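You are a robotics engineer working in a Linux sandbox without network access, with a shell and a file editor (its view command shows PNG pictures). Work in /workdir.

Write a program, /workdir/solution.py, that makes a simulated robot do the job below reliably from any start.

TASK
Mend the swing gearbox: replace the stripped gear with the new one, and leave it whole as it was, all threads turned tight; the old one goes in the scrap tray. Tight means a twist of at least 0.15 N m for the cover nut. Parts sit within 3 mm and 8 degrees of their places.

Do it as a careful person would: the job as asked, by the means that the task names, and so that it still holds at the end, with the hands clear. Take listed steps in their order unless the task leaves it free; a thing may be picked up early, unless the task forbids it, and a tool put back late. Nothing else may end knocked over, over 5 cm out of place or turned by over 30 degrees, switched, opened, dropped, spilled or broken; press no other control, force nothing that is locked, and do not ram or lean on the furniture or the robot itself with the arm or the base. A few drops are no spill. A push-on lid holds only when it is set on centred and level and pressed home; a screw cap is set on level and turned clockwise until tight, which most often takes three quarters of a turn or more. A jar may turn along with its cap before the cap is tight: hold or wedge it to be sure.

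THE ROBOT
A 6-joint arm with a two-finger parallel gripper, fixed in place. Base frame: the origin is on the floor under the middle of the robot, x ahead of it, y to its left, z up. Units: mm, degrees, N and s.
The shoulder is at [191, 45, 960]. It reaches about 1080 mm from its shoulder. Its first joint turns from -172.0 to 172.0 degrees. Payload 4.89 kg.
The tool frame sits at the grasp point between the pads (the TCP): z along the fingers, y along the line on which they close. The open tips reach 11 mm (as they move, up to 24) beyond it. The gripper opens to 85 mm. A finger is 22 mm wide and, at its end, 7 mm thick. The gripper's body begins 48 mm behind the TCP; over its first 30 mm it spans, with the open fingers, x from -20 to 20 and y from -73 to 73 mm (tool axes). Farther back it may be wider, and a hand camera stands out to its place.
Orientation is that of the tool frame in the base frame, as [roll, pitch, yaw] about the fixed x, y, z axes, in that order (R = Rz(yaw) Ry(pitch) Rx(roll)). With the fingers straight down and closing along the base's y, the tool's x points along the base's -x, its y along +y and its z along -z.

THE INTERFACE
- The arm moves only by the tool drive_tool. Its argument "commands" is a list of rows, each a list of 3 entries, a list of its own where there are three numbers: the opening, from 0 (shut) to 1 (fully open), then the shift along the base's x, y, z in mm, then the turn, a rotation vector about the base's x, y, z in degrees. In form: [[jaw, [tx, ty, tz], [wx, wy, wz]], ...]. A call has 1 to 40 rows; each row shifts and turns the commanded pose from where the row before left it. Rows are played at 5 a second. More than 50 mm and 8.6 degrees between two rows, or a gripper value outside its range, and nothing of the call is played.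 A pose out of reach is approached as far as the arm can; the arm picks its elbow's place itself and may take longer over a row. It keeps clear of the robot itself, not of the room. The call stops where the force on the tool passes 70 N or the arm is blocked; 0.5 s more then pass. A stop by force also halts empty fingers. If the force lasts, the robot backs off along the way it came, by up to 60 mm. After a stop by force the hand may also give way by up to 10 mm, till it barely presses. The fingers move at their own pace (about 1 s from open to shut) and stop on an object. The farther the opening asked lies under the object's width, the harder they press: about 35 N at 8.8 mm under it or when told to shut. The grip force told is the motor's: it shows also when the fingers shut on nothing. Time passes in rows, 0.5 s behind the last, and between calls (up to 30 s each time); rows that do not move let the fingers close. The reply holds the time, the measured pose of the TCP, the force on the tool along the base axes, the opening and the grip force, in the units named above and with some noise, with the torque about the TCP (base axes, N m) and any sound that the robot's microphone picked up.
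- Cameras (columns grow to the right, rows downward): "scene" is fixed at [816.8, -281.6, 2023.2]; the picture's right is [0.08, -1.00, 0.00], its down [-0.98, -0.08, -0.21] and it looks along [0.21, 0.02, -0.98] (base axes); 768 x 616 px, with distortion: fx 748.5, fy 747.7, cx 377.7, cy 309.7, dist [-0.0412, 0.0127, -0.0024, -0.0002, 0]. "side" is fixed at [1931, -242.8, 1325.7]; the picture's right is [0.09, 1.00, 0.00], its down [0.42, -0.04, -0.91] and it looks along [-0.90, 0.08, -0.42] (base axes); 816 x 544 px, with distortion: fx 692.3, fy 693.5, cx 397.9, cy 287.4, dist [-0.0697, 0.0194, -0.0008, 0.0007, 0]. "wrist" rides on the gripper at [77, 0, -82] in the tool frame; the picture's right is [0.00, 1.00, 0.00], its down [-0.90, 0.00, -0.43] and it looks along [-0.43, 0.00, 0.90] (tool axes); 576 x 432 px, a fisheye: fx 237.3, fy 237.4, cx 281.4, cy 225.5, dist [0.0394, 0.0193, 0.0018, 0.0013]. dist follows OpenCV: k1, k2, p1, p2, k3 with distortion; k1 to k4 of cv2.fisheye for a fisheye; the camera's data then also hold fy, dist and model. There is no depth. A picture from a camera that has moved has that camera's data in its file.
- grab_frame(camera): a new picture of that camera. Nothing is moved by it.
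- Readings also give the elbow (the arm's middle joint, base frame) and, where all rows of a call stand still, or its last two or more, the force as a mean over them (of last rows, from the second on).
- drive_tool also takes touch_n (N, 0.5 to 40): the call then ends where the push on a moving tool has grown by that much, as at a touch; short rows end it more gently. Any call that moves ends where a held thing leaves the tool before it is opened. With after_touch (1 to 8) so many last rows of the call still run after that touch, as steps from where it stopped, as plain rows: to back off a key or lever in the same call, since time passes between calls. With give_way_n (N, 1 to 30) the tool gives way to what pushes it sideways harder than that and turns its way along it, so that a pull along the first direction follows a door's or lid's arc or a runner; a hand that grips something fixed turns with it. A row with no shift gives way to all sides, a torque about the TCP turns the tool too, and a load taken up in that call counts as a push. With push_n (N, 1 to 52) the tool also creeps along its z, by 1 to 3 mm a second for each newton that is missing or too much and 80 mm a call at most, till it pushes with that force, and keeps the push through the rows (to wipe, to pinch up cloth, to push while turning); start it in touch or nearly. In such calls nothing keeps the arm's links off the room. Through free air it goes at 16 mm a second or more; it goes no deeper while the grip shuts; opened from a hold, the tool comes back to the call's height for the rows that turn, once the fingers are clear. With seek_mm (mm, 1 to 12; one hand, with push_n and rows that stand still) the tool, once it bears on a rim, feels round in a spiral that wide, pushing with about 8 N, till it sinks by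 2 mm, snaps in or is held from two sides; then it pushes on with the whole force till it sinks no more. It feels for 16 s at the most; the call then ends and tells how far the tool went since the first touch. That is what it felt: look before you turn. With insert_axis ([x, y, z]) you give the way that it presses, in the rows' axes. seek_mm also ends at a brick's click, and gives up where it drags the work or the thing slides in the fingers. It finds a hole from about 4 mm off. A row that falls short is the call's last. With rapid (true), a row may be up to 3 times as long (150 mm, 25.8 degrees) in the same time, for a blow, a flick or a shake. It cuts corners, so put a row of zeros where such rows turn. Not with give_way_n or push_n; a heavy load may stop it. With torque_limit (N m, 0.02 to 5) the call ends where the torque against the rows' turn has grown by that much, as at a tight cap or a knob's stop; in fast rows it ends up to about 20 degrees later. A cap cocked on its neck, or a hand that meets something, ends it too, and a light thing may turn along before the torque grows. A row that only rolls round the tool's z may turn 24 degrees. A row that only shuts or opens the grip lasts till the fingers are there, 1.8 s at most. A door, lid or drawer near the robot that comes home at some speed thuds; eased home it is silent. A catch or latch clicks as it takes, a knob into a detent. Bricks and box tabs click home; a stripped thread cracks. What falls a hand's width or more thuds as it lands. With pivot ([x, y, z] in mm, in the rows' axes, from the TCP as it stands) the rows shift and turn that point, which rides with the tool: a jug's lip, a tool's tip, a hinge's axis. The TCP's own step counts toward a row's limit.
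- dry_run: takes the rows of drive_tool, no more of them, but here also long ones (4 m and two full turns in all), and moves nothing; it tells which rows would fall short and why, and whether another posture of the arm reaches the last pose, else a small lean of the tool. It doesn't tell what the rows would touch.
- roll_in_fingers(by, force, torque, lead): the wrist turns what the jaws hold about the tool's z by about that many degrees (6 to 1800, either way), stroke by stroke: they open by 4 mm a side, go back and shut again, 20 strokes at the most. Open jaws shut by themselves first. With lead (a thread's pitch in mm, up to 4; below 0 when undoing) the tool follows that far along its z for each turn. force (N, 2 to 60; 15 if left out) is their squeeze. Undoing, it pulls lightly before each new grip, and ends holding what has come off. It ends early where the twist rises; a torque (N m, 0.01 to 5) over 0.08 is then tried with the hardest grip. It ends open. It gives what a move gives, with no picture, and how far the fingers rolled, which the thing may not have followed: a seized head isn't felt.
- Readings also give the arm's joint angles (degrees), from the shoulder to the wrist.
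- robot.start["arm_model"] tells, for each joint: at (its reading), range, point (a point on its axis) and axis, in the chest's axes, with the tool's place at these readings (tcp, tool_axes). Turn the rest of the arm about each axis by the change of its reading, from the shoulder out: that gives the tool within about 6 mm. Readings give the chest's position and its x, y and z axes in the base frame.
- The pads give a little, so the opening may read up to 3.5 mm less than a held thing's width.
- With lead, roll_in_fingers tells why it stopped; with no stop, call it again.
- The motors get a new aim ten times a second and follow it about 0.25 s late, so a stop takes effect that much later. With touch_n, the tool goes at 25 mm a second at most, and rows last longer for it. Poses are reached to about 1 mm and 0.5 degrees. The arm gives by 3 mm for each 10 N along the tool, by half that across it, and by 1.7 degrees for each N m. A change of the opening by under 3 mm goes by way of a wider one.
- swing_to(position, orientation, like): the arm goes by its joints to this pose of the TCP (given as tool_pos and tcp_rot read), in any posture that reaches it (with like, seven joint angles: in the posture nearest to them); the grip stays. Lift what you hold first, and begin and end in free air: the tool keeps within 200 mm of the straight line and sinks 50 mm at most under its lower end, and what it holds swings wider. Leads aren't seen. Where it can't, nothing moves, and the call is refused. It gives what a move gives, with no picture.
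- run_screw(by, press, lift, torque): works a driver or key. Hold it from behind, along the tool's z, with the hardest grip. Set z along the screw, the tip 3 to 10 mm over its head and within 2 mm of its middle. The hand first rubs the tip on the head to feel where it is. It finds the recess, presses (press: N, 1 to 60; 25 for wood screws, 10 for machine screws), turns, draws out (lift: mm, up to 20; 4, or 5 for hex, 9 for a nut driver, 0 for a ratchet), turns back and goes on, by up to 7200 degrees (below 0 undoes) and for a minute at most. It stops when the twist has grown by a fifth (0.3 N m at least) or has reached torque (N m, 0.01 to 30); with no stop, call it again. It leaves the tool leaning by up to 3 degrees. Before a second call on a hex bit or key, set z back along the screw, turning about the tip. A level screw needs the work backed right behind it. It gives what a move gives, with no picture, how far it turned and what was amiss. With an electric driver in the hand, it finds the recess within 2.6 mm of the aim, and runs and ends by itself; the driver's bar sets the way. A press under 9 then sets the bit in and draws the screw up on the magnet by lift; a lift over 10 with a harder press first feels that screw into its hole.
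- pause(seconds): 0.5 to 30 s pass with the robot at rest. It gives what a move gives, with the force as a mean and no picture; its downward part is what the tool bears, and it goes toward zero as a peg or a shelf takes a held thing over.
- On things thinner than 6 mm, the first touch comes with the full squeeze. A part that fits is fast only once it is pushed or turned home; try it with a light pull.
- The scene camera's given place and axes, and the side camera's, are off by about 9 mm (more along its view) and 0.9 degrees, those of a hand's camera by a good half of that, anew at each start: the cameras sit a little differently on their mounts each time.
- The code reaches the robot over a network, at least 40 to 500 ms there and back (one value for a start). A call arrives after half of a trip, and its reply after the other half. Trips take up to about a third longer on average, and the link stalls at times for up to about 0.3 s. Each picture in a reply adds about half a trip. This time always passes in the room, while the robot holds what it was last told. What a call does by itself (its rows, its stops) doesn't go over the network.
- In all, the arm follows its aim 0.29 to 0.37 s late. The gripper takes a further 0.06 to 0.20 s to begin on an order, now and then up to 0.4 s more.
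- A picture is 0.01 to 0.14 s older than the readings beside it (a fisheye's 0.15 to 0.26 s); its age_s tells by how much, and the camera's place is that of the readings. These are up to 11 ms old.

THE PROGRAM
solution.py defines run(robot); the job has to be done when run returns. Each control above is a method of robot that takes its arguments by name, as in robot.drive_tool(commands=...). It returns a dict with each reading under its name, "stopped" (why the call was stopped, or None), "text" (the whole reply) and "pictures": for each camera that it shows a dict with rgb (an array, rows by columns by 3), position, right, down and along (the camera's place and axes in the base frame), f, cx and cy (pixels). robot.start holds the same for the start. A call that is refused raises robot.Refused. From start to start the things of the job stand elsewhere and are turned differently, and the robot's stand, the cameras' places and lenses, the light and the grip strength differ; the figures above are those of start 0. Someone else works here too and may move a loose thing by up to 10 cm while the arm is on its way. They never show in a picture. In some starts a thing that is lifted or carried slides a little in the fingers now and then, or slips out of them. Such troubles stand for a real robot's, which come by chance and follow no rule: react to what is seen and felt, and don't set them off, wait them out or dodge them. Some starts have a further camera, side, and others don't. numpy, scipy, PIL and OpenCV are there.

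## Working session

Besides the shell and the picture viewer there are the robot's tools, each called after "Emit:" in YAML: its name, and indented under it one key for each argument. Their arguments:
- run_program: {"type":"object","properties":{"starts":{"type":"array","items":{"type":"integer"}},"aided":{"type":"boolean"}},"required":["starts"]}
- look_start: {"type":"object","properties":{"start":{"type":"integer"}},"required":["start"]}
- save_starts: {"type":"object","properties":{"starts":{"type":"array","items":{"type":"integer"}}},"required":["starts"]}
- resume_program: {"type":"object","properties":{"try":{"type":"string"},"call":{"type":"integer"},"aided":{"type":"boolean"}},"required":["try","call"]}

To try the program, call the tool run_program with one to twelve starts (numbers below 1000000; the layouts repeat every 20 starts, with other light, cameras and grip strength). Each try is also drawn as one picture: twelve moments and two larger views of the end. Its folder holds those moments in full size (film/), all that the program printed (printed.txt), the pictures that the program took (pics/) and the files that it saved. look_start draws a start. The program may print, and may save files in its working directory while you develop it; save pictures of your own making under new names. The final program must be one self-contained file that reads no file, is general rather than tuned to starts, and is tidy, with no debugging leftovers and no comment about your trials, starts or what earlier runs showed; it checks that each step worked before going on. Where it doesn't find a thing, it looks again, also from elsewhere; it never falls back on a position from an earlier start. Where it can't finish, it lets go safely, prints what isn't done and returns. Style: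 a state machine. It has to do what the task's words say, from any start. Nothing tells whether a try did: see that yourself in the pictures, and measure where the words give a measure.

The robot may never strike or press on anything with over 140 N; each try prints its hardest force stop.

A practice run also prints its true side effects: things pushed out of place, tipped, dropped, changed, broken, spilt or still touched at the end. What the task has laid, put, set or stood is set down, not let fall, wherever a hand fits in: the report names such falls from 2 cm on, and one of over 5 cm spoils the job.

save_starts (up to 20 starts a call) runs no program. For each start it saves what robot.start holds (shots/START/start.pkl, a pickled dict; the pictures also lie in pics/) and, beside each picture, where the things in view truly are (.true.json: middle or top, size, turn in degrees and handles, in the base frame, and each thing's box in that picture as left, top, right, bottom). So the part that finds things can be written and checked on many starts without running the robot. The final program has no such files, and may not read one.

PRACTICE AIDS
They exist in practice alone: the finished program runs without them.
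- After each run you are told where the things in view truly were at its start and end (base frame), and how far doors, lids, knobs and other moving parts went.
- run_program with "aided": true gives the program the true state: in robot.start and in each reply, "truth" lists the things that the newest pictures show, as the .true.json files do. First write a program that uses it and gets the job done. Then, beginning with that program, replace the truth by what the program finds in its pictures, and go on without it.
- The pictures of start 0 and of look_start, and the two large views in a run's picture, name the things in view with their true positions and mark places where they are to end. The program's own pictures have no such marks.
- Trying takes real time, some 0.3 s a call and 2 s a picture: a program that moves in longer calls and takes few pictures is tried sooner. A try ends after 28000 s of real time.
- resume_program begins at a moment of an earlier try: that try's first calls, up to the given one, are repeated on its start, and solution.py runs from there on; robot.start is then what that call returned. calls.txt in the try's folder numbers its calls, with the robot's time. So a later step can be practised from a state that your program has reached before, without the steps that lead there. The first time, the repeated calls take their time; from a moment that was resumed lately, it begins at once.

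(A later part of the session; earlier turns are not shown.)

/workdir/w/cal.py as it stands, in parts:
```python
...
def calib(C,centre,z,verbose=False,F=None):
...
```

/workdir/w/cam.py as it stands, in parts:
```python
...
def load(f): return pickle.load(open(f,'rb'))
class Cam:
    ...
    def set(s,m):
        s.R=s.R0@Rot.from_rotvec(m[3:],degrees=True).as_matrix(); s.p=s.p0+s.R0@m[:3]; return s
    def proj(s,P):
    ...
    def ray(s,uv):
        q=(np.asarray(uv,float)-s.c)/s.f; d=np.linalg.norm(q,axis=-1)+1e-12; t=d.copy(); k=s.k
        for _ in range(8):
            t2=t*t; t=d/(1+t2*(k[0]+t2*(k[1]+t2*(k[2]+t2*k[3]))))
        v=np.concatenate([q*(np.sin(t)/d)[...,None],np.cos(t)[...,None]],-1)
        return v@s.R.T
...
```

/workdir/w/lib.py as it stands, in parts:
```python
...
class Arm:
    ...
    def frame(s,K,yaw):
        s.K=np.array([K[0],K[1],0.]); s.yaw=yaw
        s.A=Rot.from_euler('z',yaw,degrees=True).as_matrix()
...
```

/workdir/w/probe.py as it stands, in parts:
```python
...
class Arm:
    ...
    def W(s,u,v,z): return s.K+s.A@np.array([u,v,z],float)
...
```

Emit:
run_program:
  starts: [2,7,9,13]
  aided: true

```text
start 2: the program ran to its end; ended at 80 s after 57 calls; force stops 0; side effects: none; picture: runs/015_start2/film.png
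truly, at the start (base frame, mm): new gear middle [688.0, 372.0, 774.0], turned 66.0 degrees; gearbox cover middle [585.0, 386.0, 828.0], turned 90.0 degrees; cover nut middle [585.0, 428.0, 837.0], turned 90.0 degrees; swing knob middle [585.0, 358.0, 855.0], turned 90.0 degrees; scrap top [570.0, 519.0, 764.0], turned -99.0 degrees; woven basket middle [252.0, 425.0, 809.0], turned -90.0 degrees; cream fan top cover middle [82.0, 288.0, 817.0], turned -20.0 degrees; cream fan stator middle [82.0, 288.0, 837.0], turned -20.0 degrees; cream fan bottom cover middle [82.0, 288.0, 778.0], turned -20.0 degrees; steel mesh middle [230.0, 600.0, 762.0], turned -90.0 degrees; steel bush middle [26.0, 490.0, 770.0], turned -90.0 degrees; winding wire spool middle [86.0, 609.0, 787.0], turned -90.0 degrees; insulating tape middle [370.0, 280.0, 769.0], turned -90.0 degrees; paint brush middle [400.0, 520.0, 768.0], turned -82.0 degrees; wire brush middle [465.0, 480.0, 780.0], turned -93.0 degrees; bunch of burnt copper wire middle [184.0, 759.0, 879.0], turned -90.0 degrees
truly, at the end (base frame, mm): new gear middle [688.0, 372.0, 774.0], turned 66.0 degrees; gearbox cover middle [585.0, 386.0, 828.0], turned 90.0 degrees; cover nut middle [585.0, 428.0, 837.0], turned 90.0 degrees; swing knob middle [585.0, 358.0, 855.0], turned 90.0 degrees; scrap top [570.0, 519.0, 764.0], turned -99.0 degrees; wire brush middle [465.0, 480.0, 780.0], turned -93.0 degrees; scrap tray middle [570.0, 519.0, 771.0], turned -99.0 degrees; insulating tape middle [370.0, 280.0, 769.0], turned -90.0 degrees; paint brush middle [400.0, 520.0, 768.0], turned -82.0 degrees; woven basket middle [252.0, 425.0, 809.0], turned -90.0 degrees
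truly, parts that move: tare key slides from 0 (shut) to 2 (open) mm: -0 at the start, -0 to -0 on the way, -0 at the end

start 7: the program ran to its end; ended at 100 s after 57 calls; force stops 0; side effects: none; picture: runs/015_start7/film.png
truly, at the start (base frame, mm): new gear middle [843.0, -148.0, 774.0], turned -19.0 degrees; gearbox cover middle [722.0, -106.0, 828.0], turned 45.0 degrees; cover nut middle [752.0, -76.0, 837.0], turned 45.0 degrees; swing knob middle [703.0, -125.0, 855.0], turned 45.0 degrees; scrap top [846.0, -16.0, 764.0], turned 48.0 degrees; insulating tape middle [495.0, -28.0, 769.0], turned -135.0 degrees
truly, at the end (base frame, mm): new gear middle [843.0, -148.0, 774.0], turned -19.0 degrees; gearbox cover middle [722.0, -106.0, 828.0], turned 45.0 degrees; cover nut middle [752.0, -76.0, 837.0], turned 45.0 degrees; swing knob middle [703.0, -125.0, 855.0], turned 45.0 degrees; scrap top [846.0, -16.0, 764.0], turned 48.0 degrees; wire brush middle [704.0, 46.0, 780.0], turned -138.0 degrees; scrap tray middle [846.0, -16.0, 771.0], turned 48.0 degrees; insulating tape middle [495.0, -28.0, 769.0], turned -135.0 degrees; paint brush middle [686.0, 120.0, 768.0], turned -127.0 degrees; woven basket middle [514.0, 158.0, 809.0], turned -135.0 degrees
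truly, parts that move: tare key slides from 0 (shut) to 2 (open) mm: -0 at the start, -0 to -0 on the way, -0 at the end

start 9: the program ran to its end; ended at 91 s after 57 calls; force stops 0; side effects: none; picture: runs/015_start9/film.png
truly, at the start (base frame, mm): new gear middle [809.0, -317.0, 774.0], turned -150.0 degrees; clutch spindle middle [738.0, -231.0, 829.0], turned 45.0 degrees; gearbox cover middle [757.0, -212.0, 828.0], turned 45.0 degrees; cover nut middle [787.0, -182.0, 837.0], turned 45.0 degrees; swing knob middle [738.0, -231.0, 855.0], turned 45.0 degrees; scrap top [849.0, -114.0, 764.0], turned -146.0 degrees; woven basket middle [549.0, 52.0, 809.0], turned -135.0 degrees; insulating tape middle [530.0, -134.0, 769.0], turned -135.0 degrees; wire brush middle [739.0, -60.0, 780.0], turned -138.0 degrees; paint brush middle [721.0, 14.0, 768.0], turned -127.0 degrees; cream fan top cover middle [332.0, 75.0, 817.0], turned -65.0 degrees; cream fan stator middle [332.0, 75.0, 837.0], turned -65.0 degrees; steel mesh middle [658.0, 191.0, 762.0], turned -135.0 degrees; cream fan bottom cover middle [332.0, 75.0, 778.0], turned -65.0 degrees; winding wire spool middle [562.0, 300.0, 787.0], turned -135.0 degrees; steel bush middle [435.0, 258.0, 770.0], turned -135.0 degrees
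truly, at the end (base frame, mm): new gear middle [809.0, -317.0, 774.0], turned -150.0 degrees; clutch spindle middle [738.0, -231.0, 829.0], turned 45.0 degrees; gearbox cover middle [757.0, -212.0, 828.0], turned 45.0 degrees; cover nut middle [787.0, -182.0, 837.0], turned 45.0 degrees; swing knob middle [738.0, -231.0, 855.0], turned 45.0 degrees; scrap top [849.0, -114.0, 764.0], turned -146.0 degrees; wire brush middle [739.0, -60.0, 780.0], turned -138.0 degrees; scrap tray middle [849.0, -114.0, 771.0], turned -146.0 degrees; insulating tape middle [530.0, -134.0, 769.0], turned -135.0 degrees; paint brush middle [721.0, 14.0, 768.0], turned -127.0 degrees; woven basket middle [549.0, 52.0, 809.0], turned -135.0 degrees
truly, parts that move: tare key slides from 0 (shut) to 2 (open) mm: -0 at the start, -0 to -0 on the way, -0 at the end

start 13: the program ran to its end; ended at 114 s after 57 calls; force stops 0; side effects: none; picture: runs/015_start13/film.png
truly, at the start (base frame, mm): new gear middle [958.0, -203.0, 774.0], turned 47.0 degrees; gearbox cover middle [898.0, -141.0, 828.0], turned 45.0 degrees; cover nut middle [928.0, -111.0, 837.0], turned 45.0 degrees; swing knob middle [879.0, -160.0, 855.0], turned 45.0 degrees; scrap top [1023.0, -51.0, 764.0], turned 48.0 degrees
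truly, at the end (base frame, mm): new gear middle [958.0, -203.0, 774.0], turned 47.0 degrees; gearbox cover middle [898.0, -141.0, 828.0], turned 45.0 degrees; cover nut middle [928.0, -111.0, 837.0], turned 45.0 degrees; swing knob middle [879.0, -160.0, 855.0], turned 45.0 degrees; scrap top [1023.0, -51.0, 764.0], turned 48.0 degrees; wire brush middle [880.0, 11.0, 780.0], turned -138.0 degrees; insulating tape middle [672.0, -64.0, 769.0], turned -135.0 degrees; paint brush middle [863.0, 85.0, 768.0], turned -127.0 degrees; scrap tray middle [1023.0, -51.0, 771.0], turned 48.0 degrees; woven basket middle [691.0, 122.0, 809.0], turned -135.0 degrees; steel mesh middle [799.0, 262.0, 762.0], turned -135.0 degrees; fan canopy middle [942.0, 284.0, 785.0], turned -135.0 degrees
truly, parts that move: tare key slides from 0 (shut) to 2 (open) mm: -0 at the start, -0 to -0 on the way, -0 at the end
```

```bash
cd /workdir; python3 - <<'E'
import pickle,numpy as np,glob
np.set_printoptions(suppress=True,precision=2,linewidth=200)
for f in sorted(glob.glob('runs/015_*/out.pkl')):
    o=pickle.load(open(f,'rb')); print(f)
    for tag in ('long','wait','down20','down10','fix','then10','up'):
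        E=np.array([x[2] if len(x)==5 else x[5] for x in o if x[0]==tag]); W=np.array([x[3] for x in o if x[0]==tag]); print('  ',tag,E.mean(0),E.std(0),W.mean(0),W.std(0))
for x in o[:22]: print(x[0],x[1],x[2],x[3])
E
```

```text
runs/015_start13/out.pkl
   long [-15.95  31.76   1.05] [14.58 30.98  1.66] [-0.02 -0.39 -0.  ] [0.08 0.24 0.  ]
   wait [-15.75  31.58   1.  ] [14.66 30.92  1.64] [-0.03 -0.34 -0.  ] [0.03 0.23 0.  ]
   down20 [-15.83  31.36   0.94] [14.74 31.41  1.27] [-0.01 -0.33 -0.  ] [0.06 0.24 0.  ]
   down10 [-15.21  31.23   1.3 ] [15.19 31.85  1.07] [-0.03 -0.33 -0.  ] [0.03 0.24 0.  ]
   fix [-1.79  3.73 -0.15] [5.01 8.73 1.26] [-0.03 -0.4  -0.  ] [0.05 0.24 0.  ]
   then10 [-1.83  3.62  0.02] [4.97 8.66 0.89] [-0.03 -0.4  -0.  ] [0.05 0.24 0.  ]
   up [-17.61  34.88   1.11] [16.35 33.74  0.79] [-0.04 -0.44 -0.  ] [0.09 0.25 0.  ]
runs/015_start2/out.pkl
   long [0.18 0.53 2.4 ] [0.86 1.25 1.  ] [-0.06 -0.02 -0.2 ] [0.09 0.11 0.  ]
   wait [0.17 0.55 2.4 ] [0.92 1.3  1.04] [-0.1  -0.06 -0.2 ] [0.   0.05 0.  ]
   down20 [-0.14  0.1   2.73] [0.9  0.58 1.2 ] [-0.1  -0.01 -0.2 ] [0.   0.03 0.  ]
   down10 [-0.38  0.65  2.13] [0.41 0.47 0.65] [-0.1  -0.02 -0.2 ] [0.   0.04 0.  ]
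   fix [ 0.36 -0.13  0.18] [0.57 0.6  0.77] [-0.1  -0.02 -0.2 ] [0.   0.04 0.  ]
   then10 [-0.08 -0.08  0.29] [1.   0.71 0.78] [-0.1  -0.02 -0.2 ] [0.   0.04 0.  ]
   up [-0.24  0.    2.5 ] [0.57 0.71 0.59] [-0.1 -0.1 -0.2] [0. 0. 0.]
runs/015_start7/out.pkl
   long [ 1.19 -0.4   1.29] [0.8  1.12 1.84] [-0.11  0.01  0.13] [0.07 0.1  0.04]
   wait [ 1.2  -0.39  1.31] [0.81 1.07 1.89] [-0.14 -0.    0.11] [0.   0.   0.03]
   down20 [ 0.99 -0.67  0.87] [0.91 0.72 1.25] [-0.09  0.05  0.1 ] [0.03 0.03 0.  ]
   down10 [ 0.81 -0.54  1.74] [0.65 0.4  1.04] [-0.14 -0.    0.1 ] [0. 0. 0.]
   fix [-0.19 -0.32 -0.34] [0.54 0.6  0.35] [-0.14 -0.    0.1 ] [0. 0. 0.]
   then10 [-0.68 -0.12  0.01] [0.72 0.49 0.9 ] [-0.14 -0.    0.1 ] [0. 0. 0.]
   up [ 0.39 -0.74  1.8 ] [0.95 0.51 1.39] [-0.14 -0.    0.1 ] [0. 0. 0.]
runs/015_start9/out.pkl
   long [0.36 0.02 0.75] [0.98 0.88 1.53] [-0.04  0.1  -0.  ] [0.05 0.1  0.  ]
   wait [ 0.39 -0.03  0.71] [0.96 0.77 1.53] [-0.05  0.09 -0.  ] [0.05 0.05 0.  ]
   down20 [0.12 0.15 1.06] [0.65 0.51 1.46] [-0.03  0.11 -0.  ] [0.05 0.05 0.  ]
   down10 [0.26 0.1  1.41] [0.5  0.69 0.86] [-0.05  0.09 -0.  ] [0.05 0.05 0.  ]
   fix [ 0.16 -0.04  0.08] [0.43 0.62 0.45] [-0.05  0.09 -0.  ] [0.05 0.05 0.  ]
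   then10 [ 0.2  -0.17  0.3 ] [0.63 0.98 0.5 ] [-0.06  0.1  -0.  ] [0.02 0.07 0.  ]
   up [ 0.04 -0.32  1.23] [0.68 0.78 1.49] [-0.06  0.08 -0.  ] [0.02 0.02 0.  ]
first [ 177.8 -249.8  -90.8] [ 1.  -1.8 -3.3] [ 0.14  0.28 -0.  ]
long [-52.18  75.23 -50.  ] [ 0.38 -0.83 -2.3 ] [-0.07  0.21 -0.  ]
wait [0. 0. 0.] [ 0.48 -0.83 -2.4 ] [ 0.07  0.21 -0.  ]
down20 [  0.   0. -20.] [-1.02  0.47 -2.1 ] [ 0.07  0.21 -0.  ]
down10 [  0.   0. -10.] [ 0.98 -0.03  0.  ] [ 0.07  0.21 -0.  ]
fix [-0.98  0.03  0.  ] [1.36 0.74 0.1 ] [ 0.07  0.21 -0.  ]
then10 [  0.   0. -10.] [0.96 0.14 0.  ] [-0.    0.28 -0.  ]
up [ 0.98 -0.03 40.  ] [ 0.68  0.97 -0.6 ] [ 0.    0.14 -0.  ]
long [-28.34 -28.85   0.  ] [ 0.72 -0.18 -1.  ] [-0. -0.  0.]
wait [0. 0. 0.] [ 0.72 -0.28 -0.9 ] [-0.07  0.07  0.  ]
down20 [  0.   0. -20.] [0.82 1.12 0.  ] [-0.07  0.07  0.  ]
down10 [  0.   0. -10.] [0.92 0.72 0.8 ] [-0.07  0.07  0.  ]
fix [-0.92 -0.72 -0.8 ] [0.94 0.45 0.3 ] [-0.07  0.07  0.  ]
then10 [  0.   0. -10.] [ 0.24 -0.55  1.  ] [-0.07  0.07  0.  ]
up [ 0.92  0.72 40.8 ] [ 0.42 -0.98 -0.9 ] [-0.07  0.07  0.  ]
long [ 87.33 -61.25   0.  ] [0.99 0.07 1.8 ] [ 0.    0.14 -0.  ]
wait [0. 0. 0.] [0.99 0.07 1.7 ] [-0.07  0.07  0.  ]
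down20 [  0.   0. -20.] [0.49 0.37 2.3 ] [ 0.    0.14 -0.  ]
down10 [  0.   0. -10.] [ 0.29 -1.43  0.5 ] [-0.07  0.07  0.  ]
fix [-0.29  1.43 -0.5 ] [ 0.57 -1.05  1.2 ] [-0.07  0.07  0.  ]
then10 [  0.   0. -10.] [0.67 0.15 1.6 ] [-0.07  0.07  0.  ]
up [ 0.29 -1.43 40.5 ] [-0.71  0.87  1.2 ] [-0.07  0.07  0.  ]
```

```bash
cd /workdir; cat > w/cal2.py <<'E'
import sys; sys.path.insert(0,'w')
from cal import *
out={}; rows=[]
for st in range(16):
    d=glob.glob(f'runs/01[34]_start{st}')[0]
    S=[load(f) for f in sorted(glob.glob(d+'/snap_*_cal.pkl'))]; C=[Cam(s['pic']) for s in S]
    K=np.array(S[0]['truth']['gearbox cover']['centre']); yaw=S[0]['truth']['gearbox cover']['yaw']
    x,zt,F=calib(C,K,765,True); out[st]=x
    A=Rot.from_euler('z',yaw,degrees=True).as_matrix()
    g=np.arange(-260,260,2.); u,v=np.meshgrid(g,-g); P=np.stack([u,v,0*u],-1)@A.T+[K[0],K[1],760]
    ims=[]
    for i in (0,3,6):
        q=C[i].set(x).proj(P).astype(np.float32); ims.append(cv2.remap(C[i].rgb,q[...,0],q[...,1],cv2.INTER_LINEAR))
    rows.append(np.hstack(ims))
pickle.dump(out,open('w/mounts2.pkl','wb'))
cv2.imwrite('w/m.png',np.vstack([np.hstack(rows[i:i+2]) for i in range(0,12,2)])[...,::-1])
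E
python3 w/cal2.py
```

```text
[  2.67  -1.02 -12.82  -0.85   0.4    0.33] n 2172 1643 med 0.22 table 758.36 sd [0.07 0.1  0.16 0.02 0.01 0.02]
[-1.79  3.32  4.68 -0.29 -0.14  0.14] n 2217 1836 med 0.18 table 759.37 sd [0.06 0.09 0.13 0.01 0.01 0.02]
[ 5.6   1.53 -3.11  0.14 -0.28 -0.14] n 1928 1561 med 0.18 table 758.47 sd [0.07 0.1  0.15 0.02 0.01 0.02]
[ 4.25  0.42 12.04 -0.41  0.4   0.5 ] n 1842 1503 med 0.21 table 758.56 sd [0.08 0.1  0.13 0.02 0.02 0.02]
[-2.32 -3.66 -3.   -0.08  0.3   0.1 ] n 1368 1022 med 0.2 table 759.45 sd [0.08 0.13 0.21 0.02 0.02 0.02]
[  2.31   0.74 -14.25  -0.35   0.41   0.31] n 2091 1655 med 0.19 table 759.12 sd [0.07 0.1  0.16 0.01 0.01 0.02]
[-3.59  0.74 -1.66 -0.08 -0.07  0.18] n 2058 1626 med 0.19 table 758.88 sd [0.06 0.1  0.15 0.02 0.01 0.02]
[-1.42  0.27 -7.21 -0.1  -0.33 -0.27] n 1807 1440 med 0.18 table 759.59 sd [0.08 0.1  0.18 0.02 0.01 0.02]
[ 0.41  2.17 -6.02  0.02  0.1   0.59] n 2102 1684 med 0.21 table 758.8 sd [0.07 0.1  0.15 0.02 0.01 0.02]
[ 6.84 -0.83 -1.63 -0.28  0.69 -0.97] n 1031 719 med 0.27 table 762.41 sd [0.1  0.14 0.22 0.02 0.02 0.03]
[-1.91  2.28 -5.02 -0.03  0.31 -0.15] n 2292 1843 med 0.18 table 763.26 sd [0.07 0.09 0.13 0.01 0.01 0.02]
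[  0.63  -0.44 -15.51  -0.62  -0.52   0.18] n 2319 1937 med 0.17 table 759.53 sd [0.07 0.09 0.13 0.01 0.01 0.02]
[ 3.48  3.49 12.46 -0.15  0.02  0.14] n 2085 1721 med 0.2 table 759.42 sd [0.07 0.09 0.12 0.02 0.01 0.02]
[-2.96  4.89  1.86 -0.41  0.3   0.11] n 1996 1638 med 0.18 table 759.14 sd [0.08 0.1  0.17 0.02 0.02 0.02]
[ 3.27 -2.28 -6.76 -0.52  0.16 -0.12] n 1709 1300 med 0.21 table 758.8 sd [0.08 0.11 0.18 0.02 0.02 0.02]
[ 0.62  1.69 -2.43  0.31  0.27 -0.04] n 1513 1143 med 0.22 table 763.14 sd [0.09 0.12 0.22 0.02 0.02 0.02]
```

View /workdir/w/m.png

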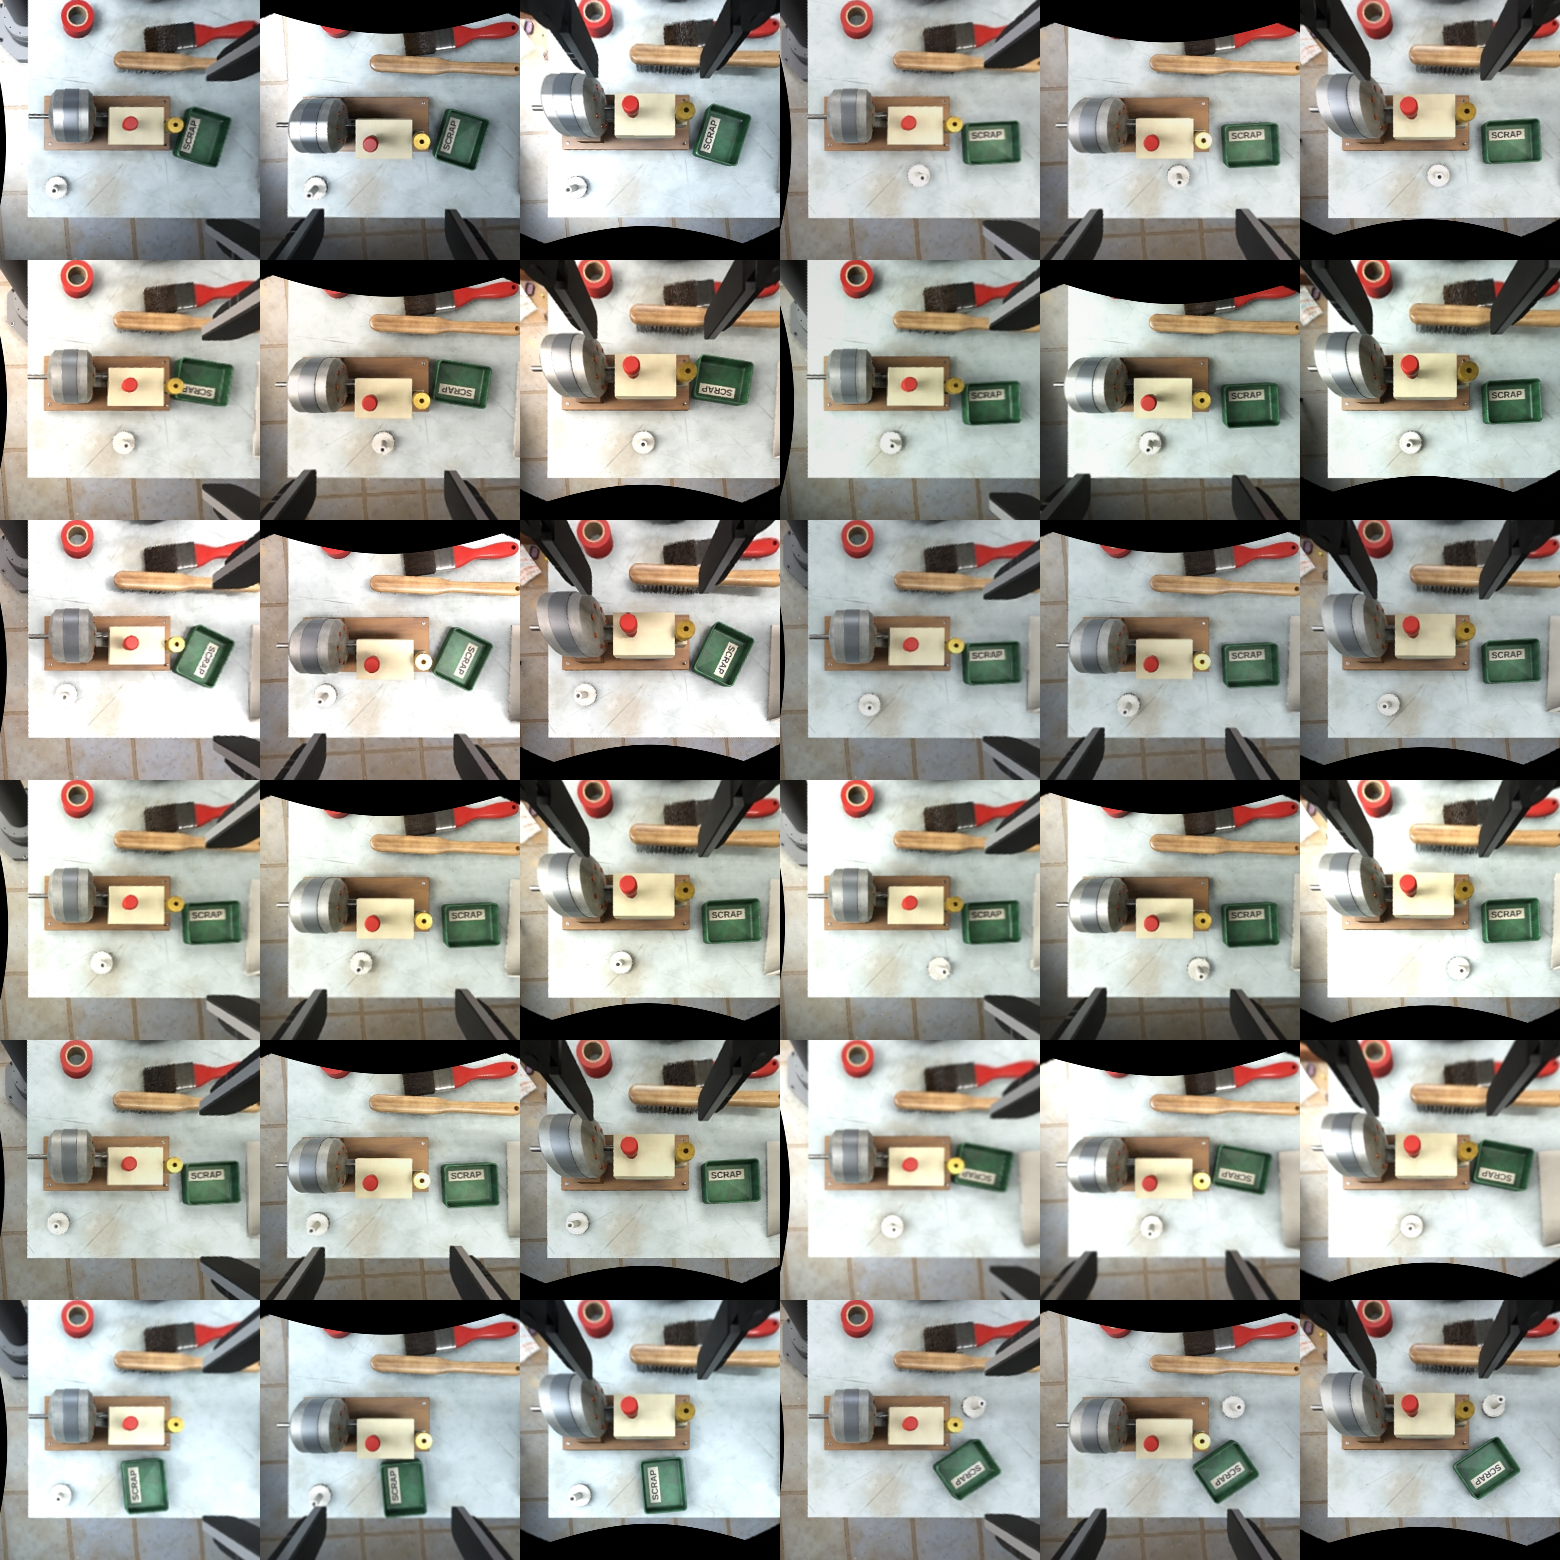

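```bash
mkdir -p /workdir/src; cd /workdir; cat > src/a_geometry.py <<'E'
"""Mends the swing gearbox: takes it apart, swaps the stripped gear and rebuilds it.

Units are mm, degrees and N. A pose is a 4 x 4 matrix in the base frame. A part's own frame
lies in the middle of its foot, z up. The gearbox's frame lies on the bench under the knob,
with x towards the cover nut.
"""
import itertools
from dataclasses import dataclass

import cv2
import numpy as np
from scipy.optimize import least_squares
from scipy.spatial.transform import Rotation

UP = np.array([0.0, 0.0, 1.0])


# ---------------------------------------------------------------- geometry

def shift(x=0.0, y=0.0, z=0.0):
    pose = np.eye(4)
    pose[:3, 3] = x, y, z
    return pose


def turn(x=0.0, y=0.0, z=0.0):
    """The pose turned by this rotation vector."""
    pose = np.eye(4)
    pose[:3, :3] = cv2.Rodrigues(np.radians([x, y, z]))[0]
    return pose


def turn_of(pose):
    return Rotation.from_matrix(pose[:3, :3]).as_rotvec(degrees=True)


def inverse(pose):
    return np.linalg.inv(pose)


def apply(pose, points):
    return np.asarray(points, float) @ pose[:3, :3].T + pose[:3, 3]


def at(pose, position):
    """The same attitude at another position."""
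    pose = pose.copy()
    pose[:3, 3] = position
    return pose


def wrap(angle):
    return (angle + 180) % 360 - 180


def yaw_of(pose):
    return np.degrees(np.arctan2(pose[1, 0], pose[0, 0]))


def tilt_of(pose):
    return np.degrees(np.arccos(np.clip(pose[2, 2], -1, 1)))


def unit(vectors):
    return vectors / (np.linalg.norm(vectors, axis=-1, keepdims=True) + 1e-12)


def grid(*axes):
    return np.stack(np.meshgrid(*axes, indexing='ij'), -1).reshape(-1, len(axes)).astype(float)


def span(half, step):
    return np.arange(-(half // step), half // step + 1) * float(step)


def apart(a, b):
    """The level distance between two poses."""
    return np.linalg.norm(a[:2, 3] - b[:2, 3])


class Shape:
    """A solid of drums (radius, bottom, top) on its z axis and of boxes (low corner, high
    corner), with the mouths of its holes (x, radius, z, facing up 1 or down -1)."""

    def __init__(self, drums=(), boxes=(), holes=(), spacing=1.5):
        self.drums, self.holes = drums, holes
        self.boxes = [np.array(box, float) for box in boxes]
        self.spacing = spacing
        lines = [self.ring(0, r, z) for r, *ends in drums for z in ends]
        for box in self.boxes:
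            corners = grid(*box.T)
            lines += [self.line(a, b) for a, b in itertools.combinations(corners, 2)
                      if np.count_nonzero(a - b) == 1]
        self.wire = np.vstack(lines)
        low, high = self.wire[:, :3].min(0), self.wire[:, :3].max(0)
        self.middle = (low + high) / 2
        self.radius = np.linalg.norm(self.wire[:, :3] - self.middle, axis=1).max()
        self.height = high[2]

    def ring(self, x, radius, z):
        a = np.linspace(0, 2 * np.pi, max(16, int(6.3 * radius / self.spacing)), endpoint=False)
        return np.c_[x + radius * np.cos(a), radius * np.sin(a), 0 * a + z, -np.sin(a), np.cos(a), 0 * a]

    def line(self, a, b):
        count = max(1, int(np.linalg.norm(b - a) / self.spacing))
        points = a + (np.arange(count)[:, None] + 0.5) / count * (b - a)
        return np.c_[points, np.tile(unit(b - a), (count, 1))]

    def hides(self, pose, points, eye):
        """Which of the points the solid covers or holds, seen from the eye."""
        local = inverse(pose)
        points = apply(local, points)
        way = apply(local, eye) - points + 1e-7
        hidden = np.zeros(len(points), bool)
        for low, high in self.boxes:
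            a, b = (low + 0.15 - points) / way, (high - 0.15 - points) / way
            hidden |= np.minimum(a, b).max(1).clip(0) < np.maximum(a, b).min(1).clip(max=1)
        level = (way[:, :2] ** 2).sum(1)
        nearest = -(way * points)[:, :2].sum(1) / level
        for radius, bottom, top in self.drums:
            inside = ((points[:, :2] ** 2).sum(1) - (radius - 0.1) ** 2) / level
            chord = np.sqrt((nearest ** 2 - inside).clip(0))
            a, b = (bottom + 0.05 - points[:, 2]) / way[:, 2], (top - 0.05 - points[:, 2]) / way[:, 2]
            hidden |= (np.maximum(np.minimum(a, b), nearest - chord).clip(0)
                       < np.minimum(np.maximum(a, b), nearest + chord).clip(max=1))
        return hidden

    def edges(self, pose, eye):
        """Points on the edges that the eye sees, and the edges' directions there."""
        x, y, z = apply(inverse(pose), eye)
        lines = [self.wire] + [self.ring(*hole[:3]) for hole in self.holes if (z - hole[2]) * hole[3] > 0]
        for radius, bottom, top in self.drums:
            if np.hypot(x, y) > radius:
                for a in np.arctan2(y, x) + np.array([-1, 1]) * np.arccos(radius / np.hypot(x, y)):
                    foot = radius * np.array([np.cos(a), np.sin(a), 0])
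                    lines.append(self.line(foot + UP * bottom, foot + UP * top))
        lines = np.vstack(lines)
        points, ways = apply(pose, lines[:, :3]), lines[:, 3:] @ pose[:3, :3].T
        seen = ~self.hides(pose, points, eye)
        return points[seen], ways[seen]

    def outline(self, pose, eye):
        """Points that the eye sees within the solid's outline, and points just around it."""
        middle = apply(pose, self.middle)
        along = unit(middle - eye)
        across = unit(np.cross(along, [0.6, 0.8, 0.0]))
        steps = np.linspace(-1.3, 1.3, 21) * self.radius
        points = middle + grid(steps, steps) @ [across, np.cross(along, across)]
        inside = self.hides(pose, eye + (points - eye) * 3, eye).reshape(21, 21).astype(np.uint8)
        around = cv2.dilate(inside, np.ones((5, 5))) > cv2.dilate(inside, np.ones((2, 2)))
        return points[inside.ravel() > 0], points[around.ravel()]


def hand_shape(opening):
    """The fingers, their links and the gripper's body in the tool frame."""
    gap, tip = opening / 2, tip_reach(opening)
    boxes = [[(-36, -45, -150), (36, 45, -72)]]
    for x, inner, outer, back, front in [(11.5, gap, gap + 8.5, tip - 38, tip),
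                                         (14, gap + 5, gap + 19, tip - 45, tip - 19),
                                         (20, gap + 1, gap + 30, tip - 62, tip - 40),
                                         (20, 0, 75, -80, tip - 62)]:
        boxes += [[(-x, inner, back), (x, outer, front)], [(-x, -outer, back), (x, -inner, front)]]
    return Shape(boxes=boxes, spacing=7)


def tip_reach(opening):
    """How far the finger tips stand out beyond the tool point."""
    return 23.8 - 12.8 * (opening / 85) ** 2.4
E
cat > w/col.py <<'E'
import sys; sys.path.insert(0,'w'); sys.path.insert(0,'src')
from a_geometry import *
from cam import Cam,load,glob
Mo=load('w/mounts2.pkl')
ims=[]
for st,n in [(2,'spindle_grip'),(2,'cover_grip'),(2,'knob_over'),(2,'end'),(3,'nut_grip'),(3,'new_near'),(5,'cover_over'),(11,'old_carried')]:
    f=sorted(glob.glob(f'runs/01[34]_start{st}/snap_*{n}.pkl'))[-1]; d=load(f); c=Cam(d['pic'],Mo[st])
    T=np.eye(4); T[:3,:3]=d['R']; T[:3,3]=d['p']
    uv=grid(np.arange(432),np.arange(576))[:,::-1]; h=hand_shape(d['opening']).hides(T,c.p+c.ray(uv)*400,c.p).reshape(432,576).astype(np.uint8)
    im=(255*(c.rgb/255.)**.55).astype(np.uint8); im=cv2.resize(im,None,fx=2,fy=2); h=cv2.resize(h,None,fx=2,fy=2)
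    im[cv2.dilate(h,np.ones((2,2)))>h]=(0,255,0); ims.append(im[400:,176:976])
cv2.imwrite('w/m.png',np.vstack([np.hstack(ims[i:i+2]) for i in range(0,8,2)])[...,::-1])
E
python3 w/col.py
```

```text
(no output)
```

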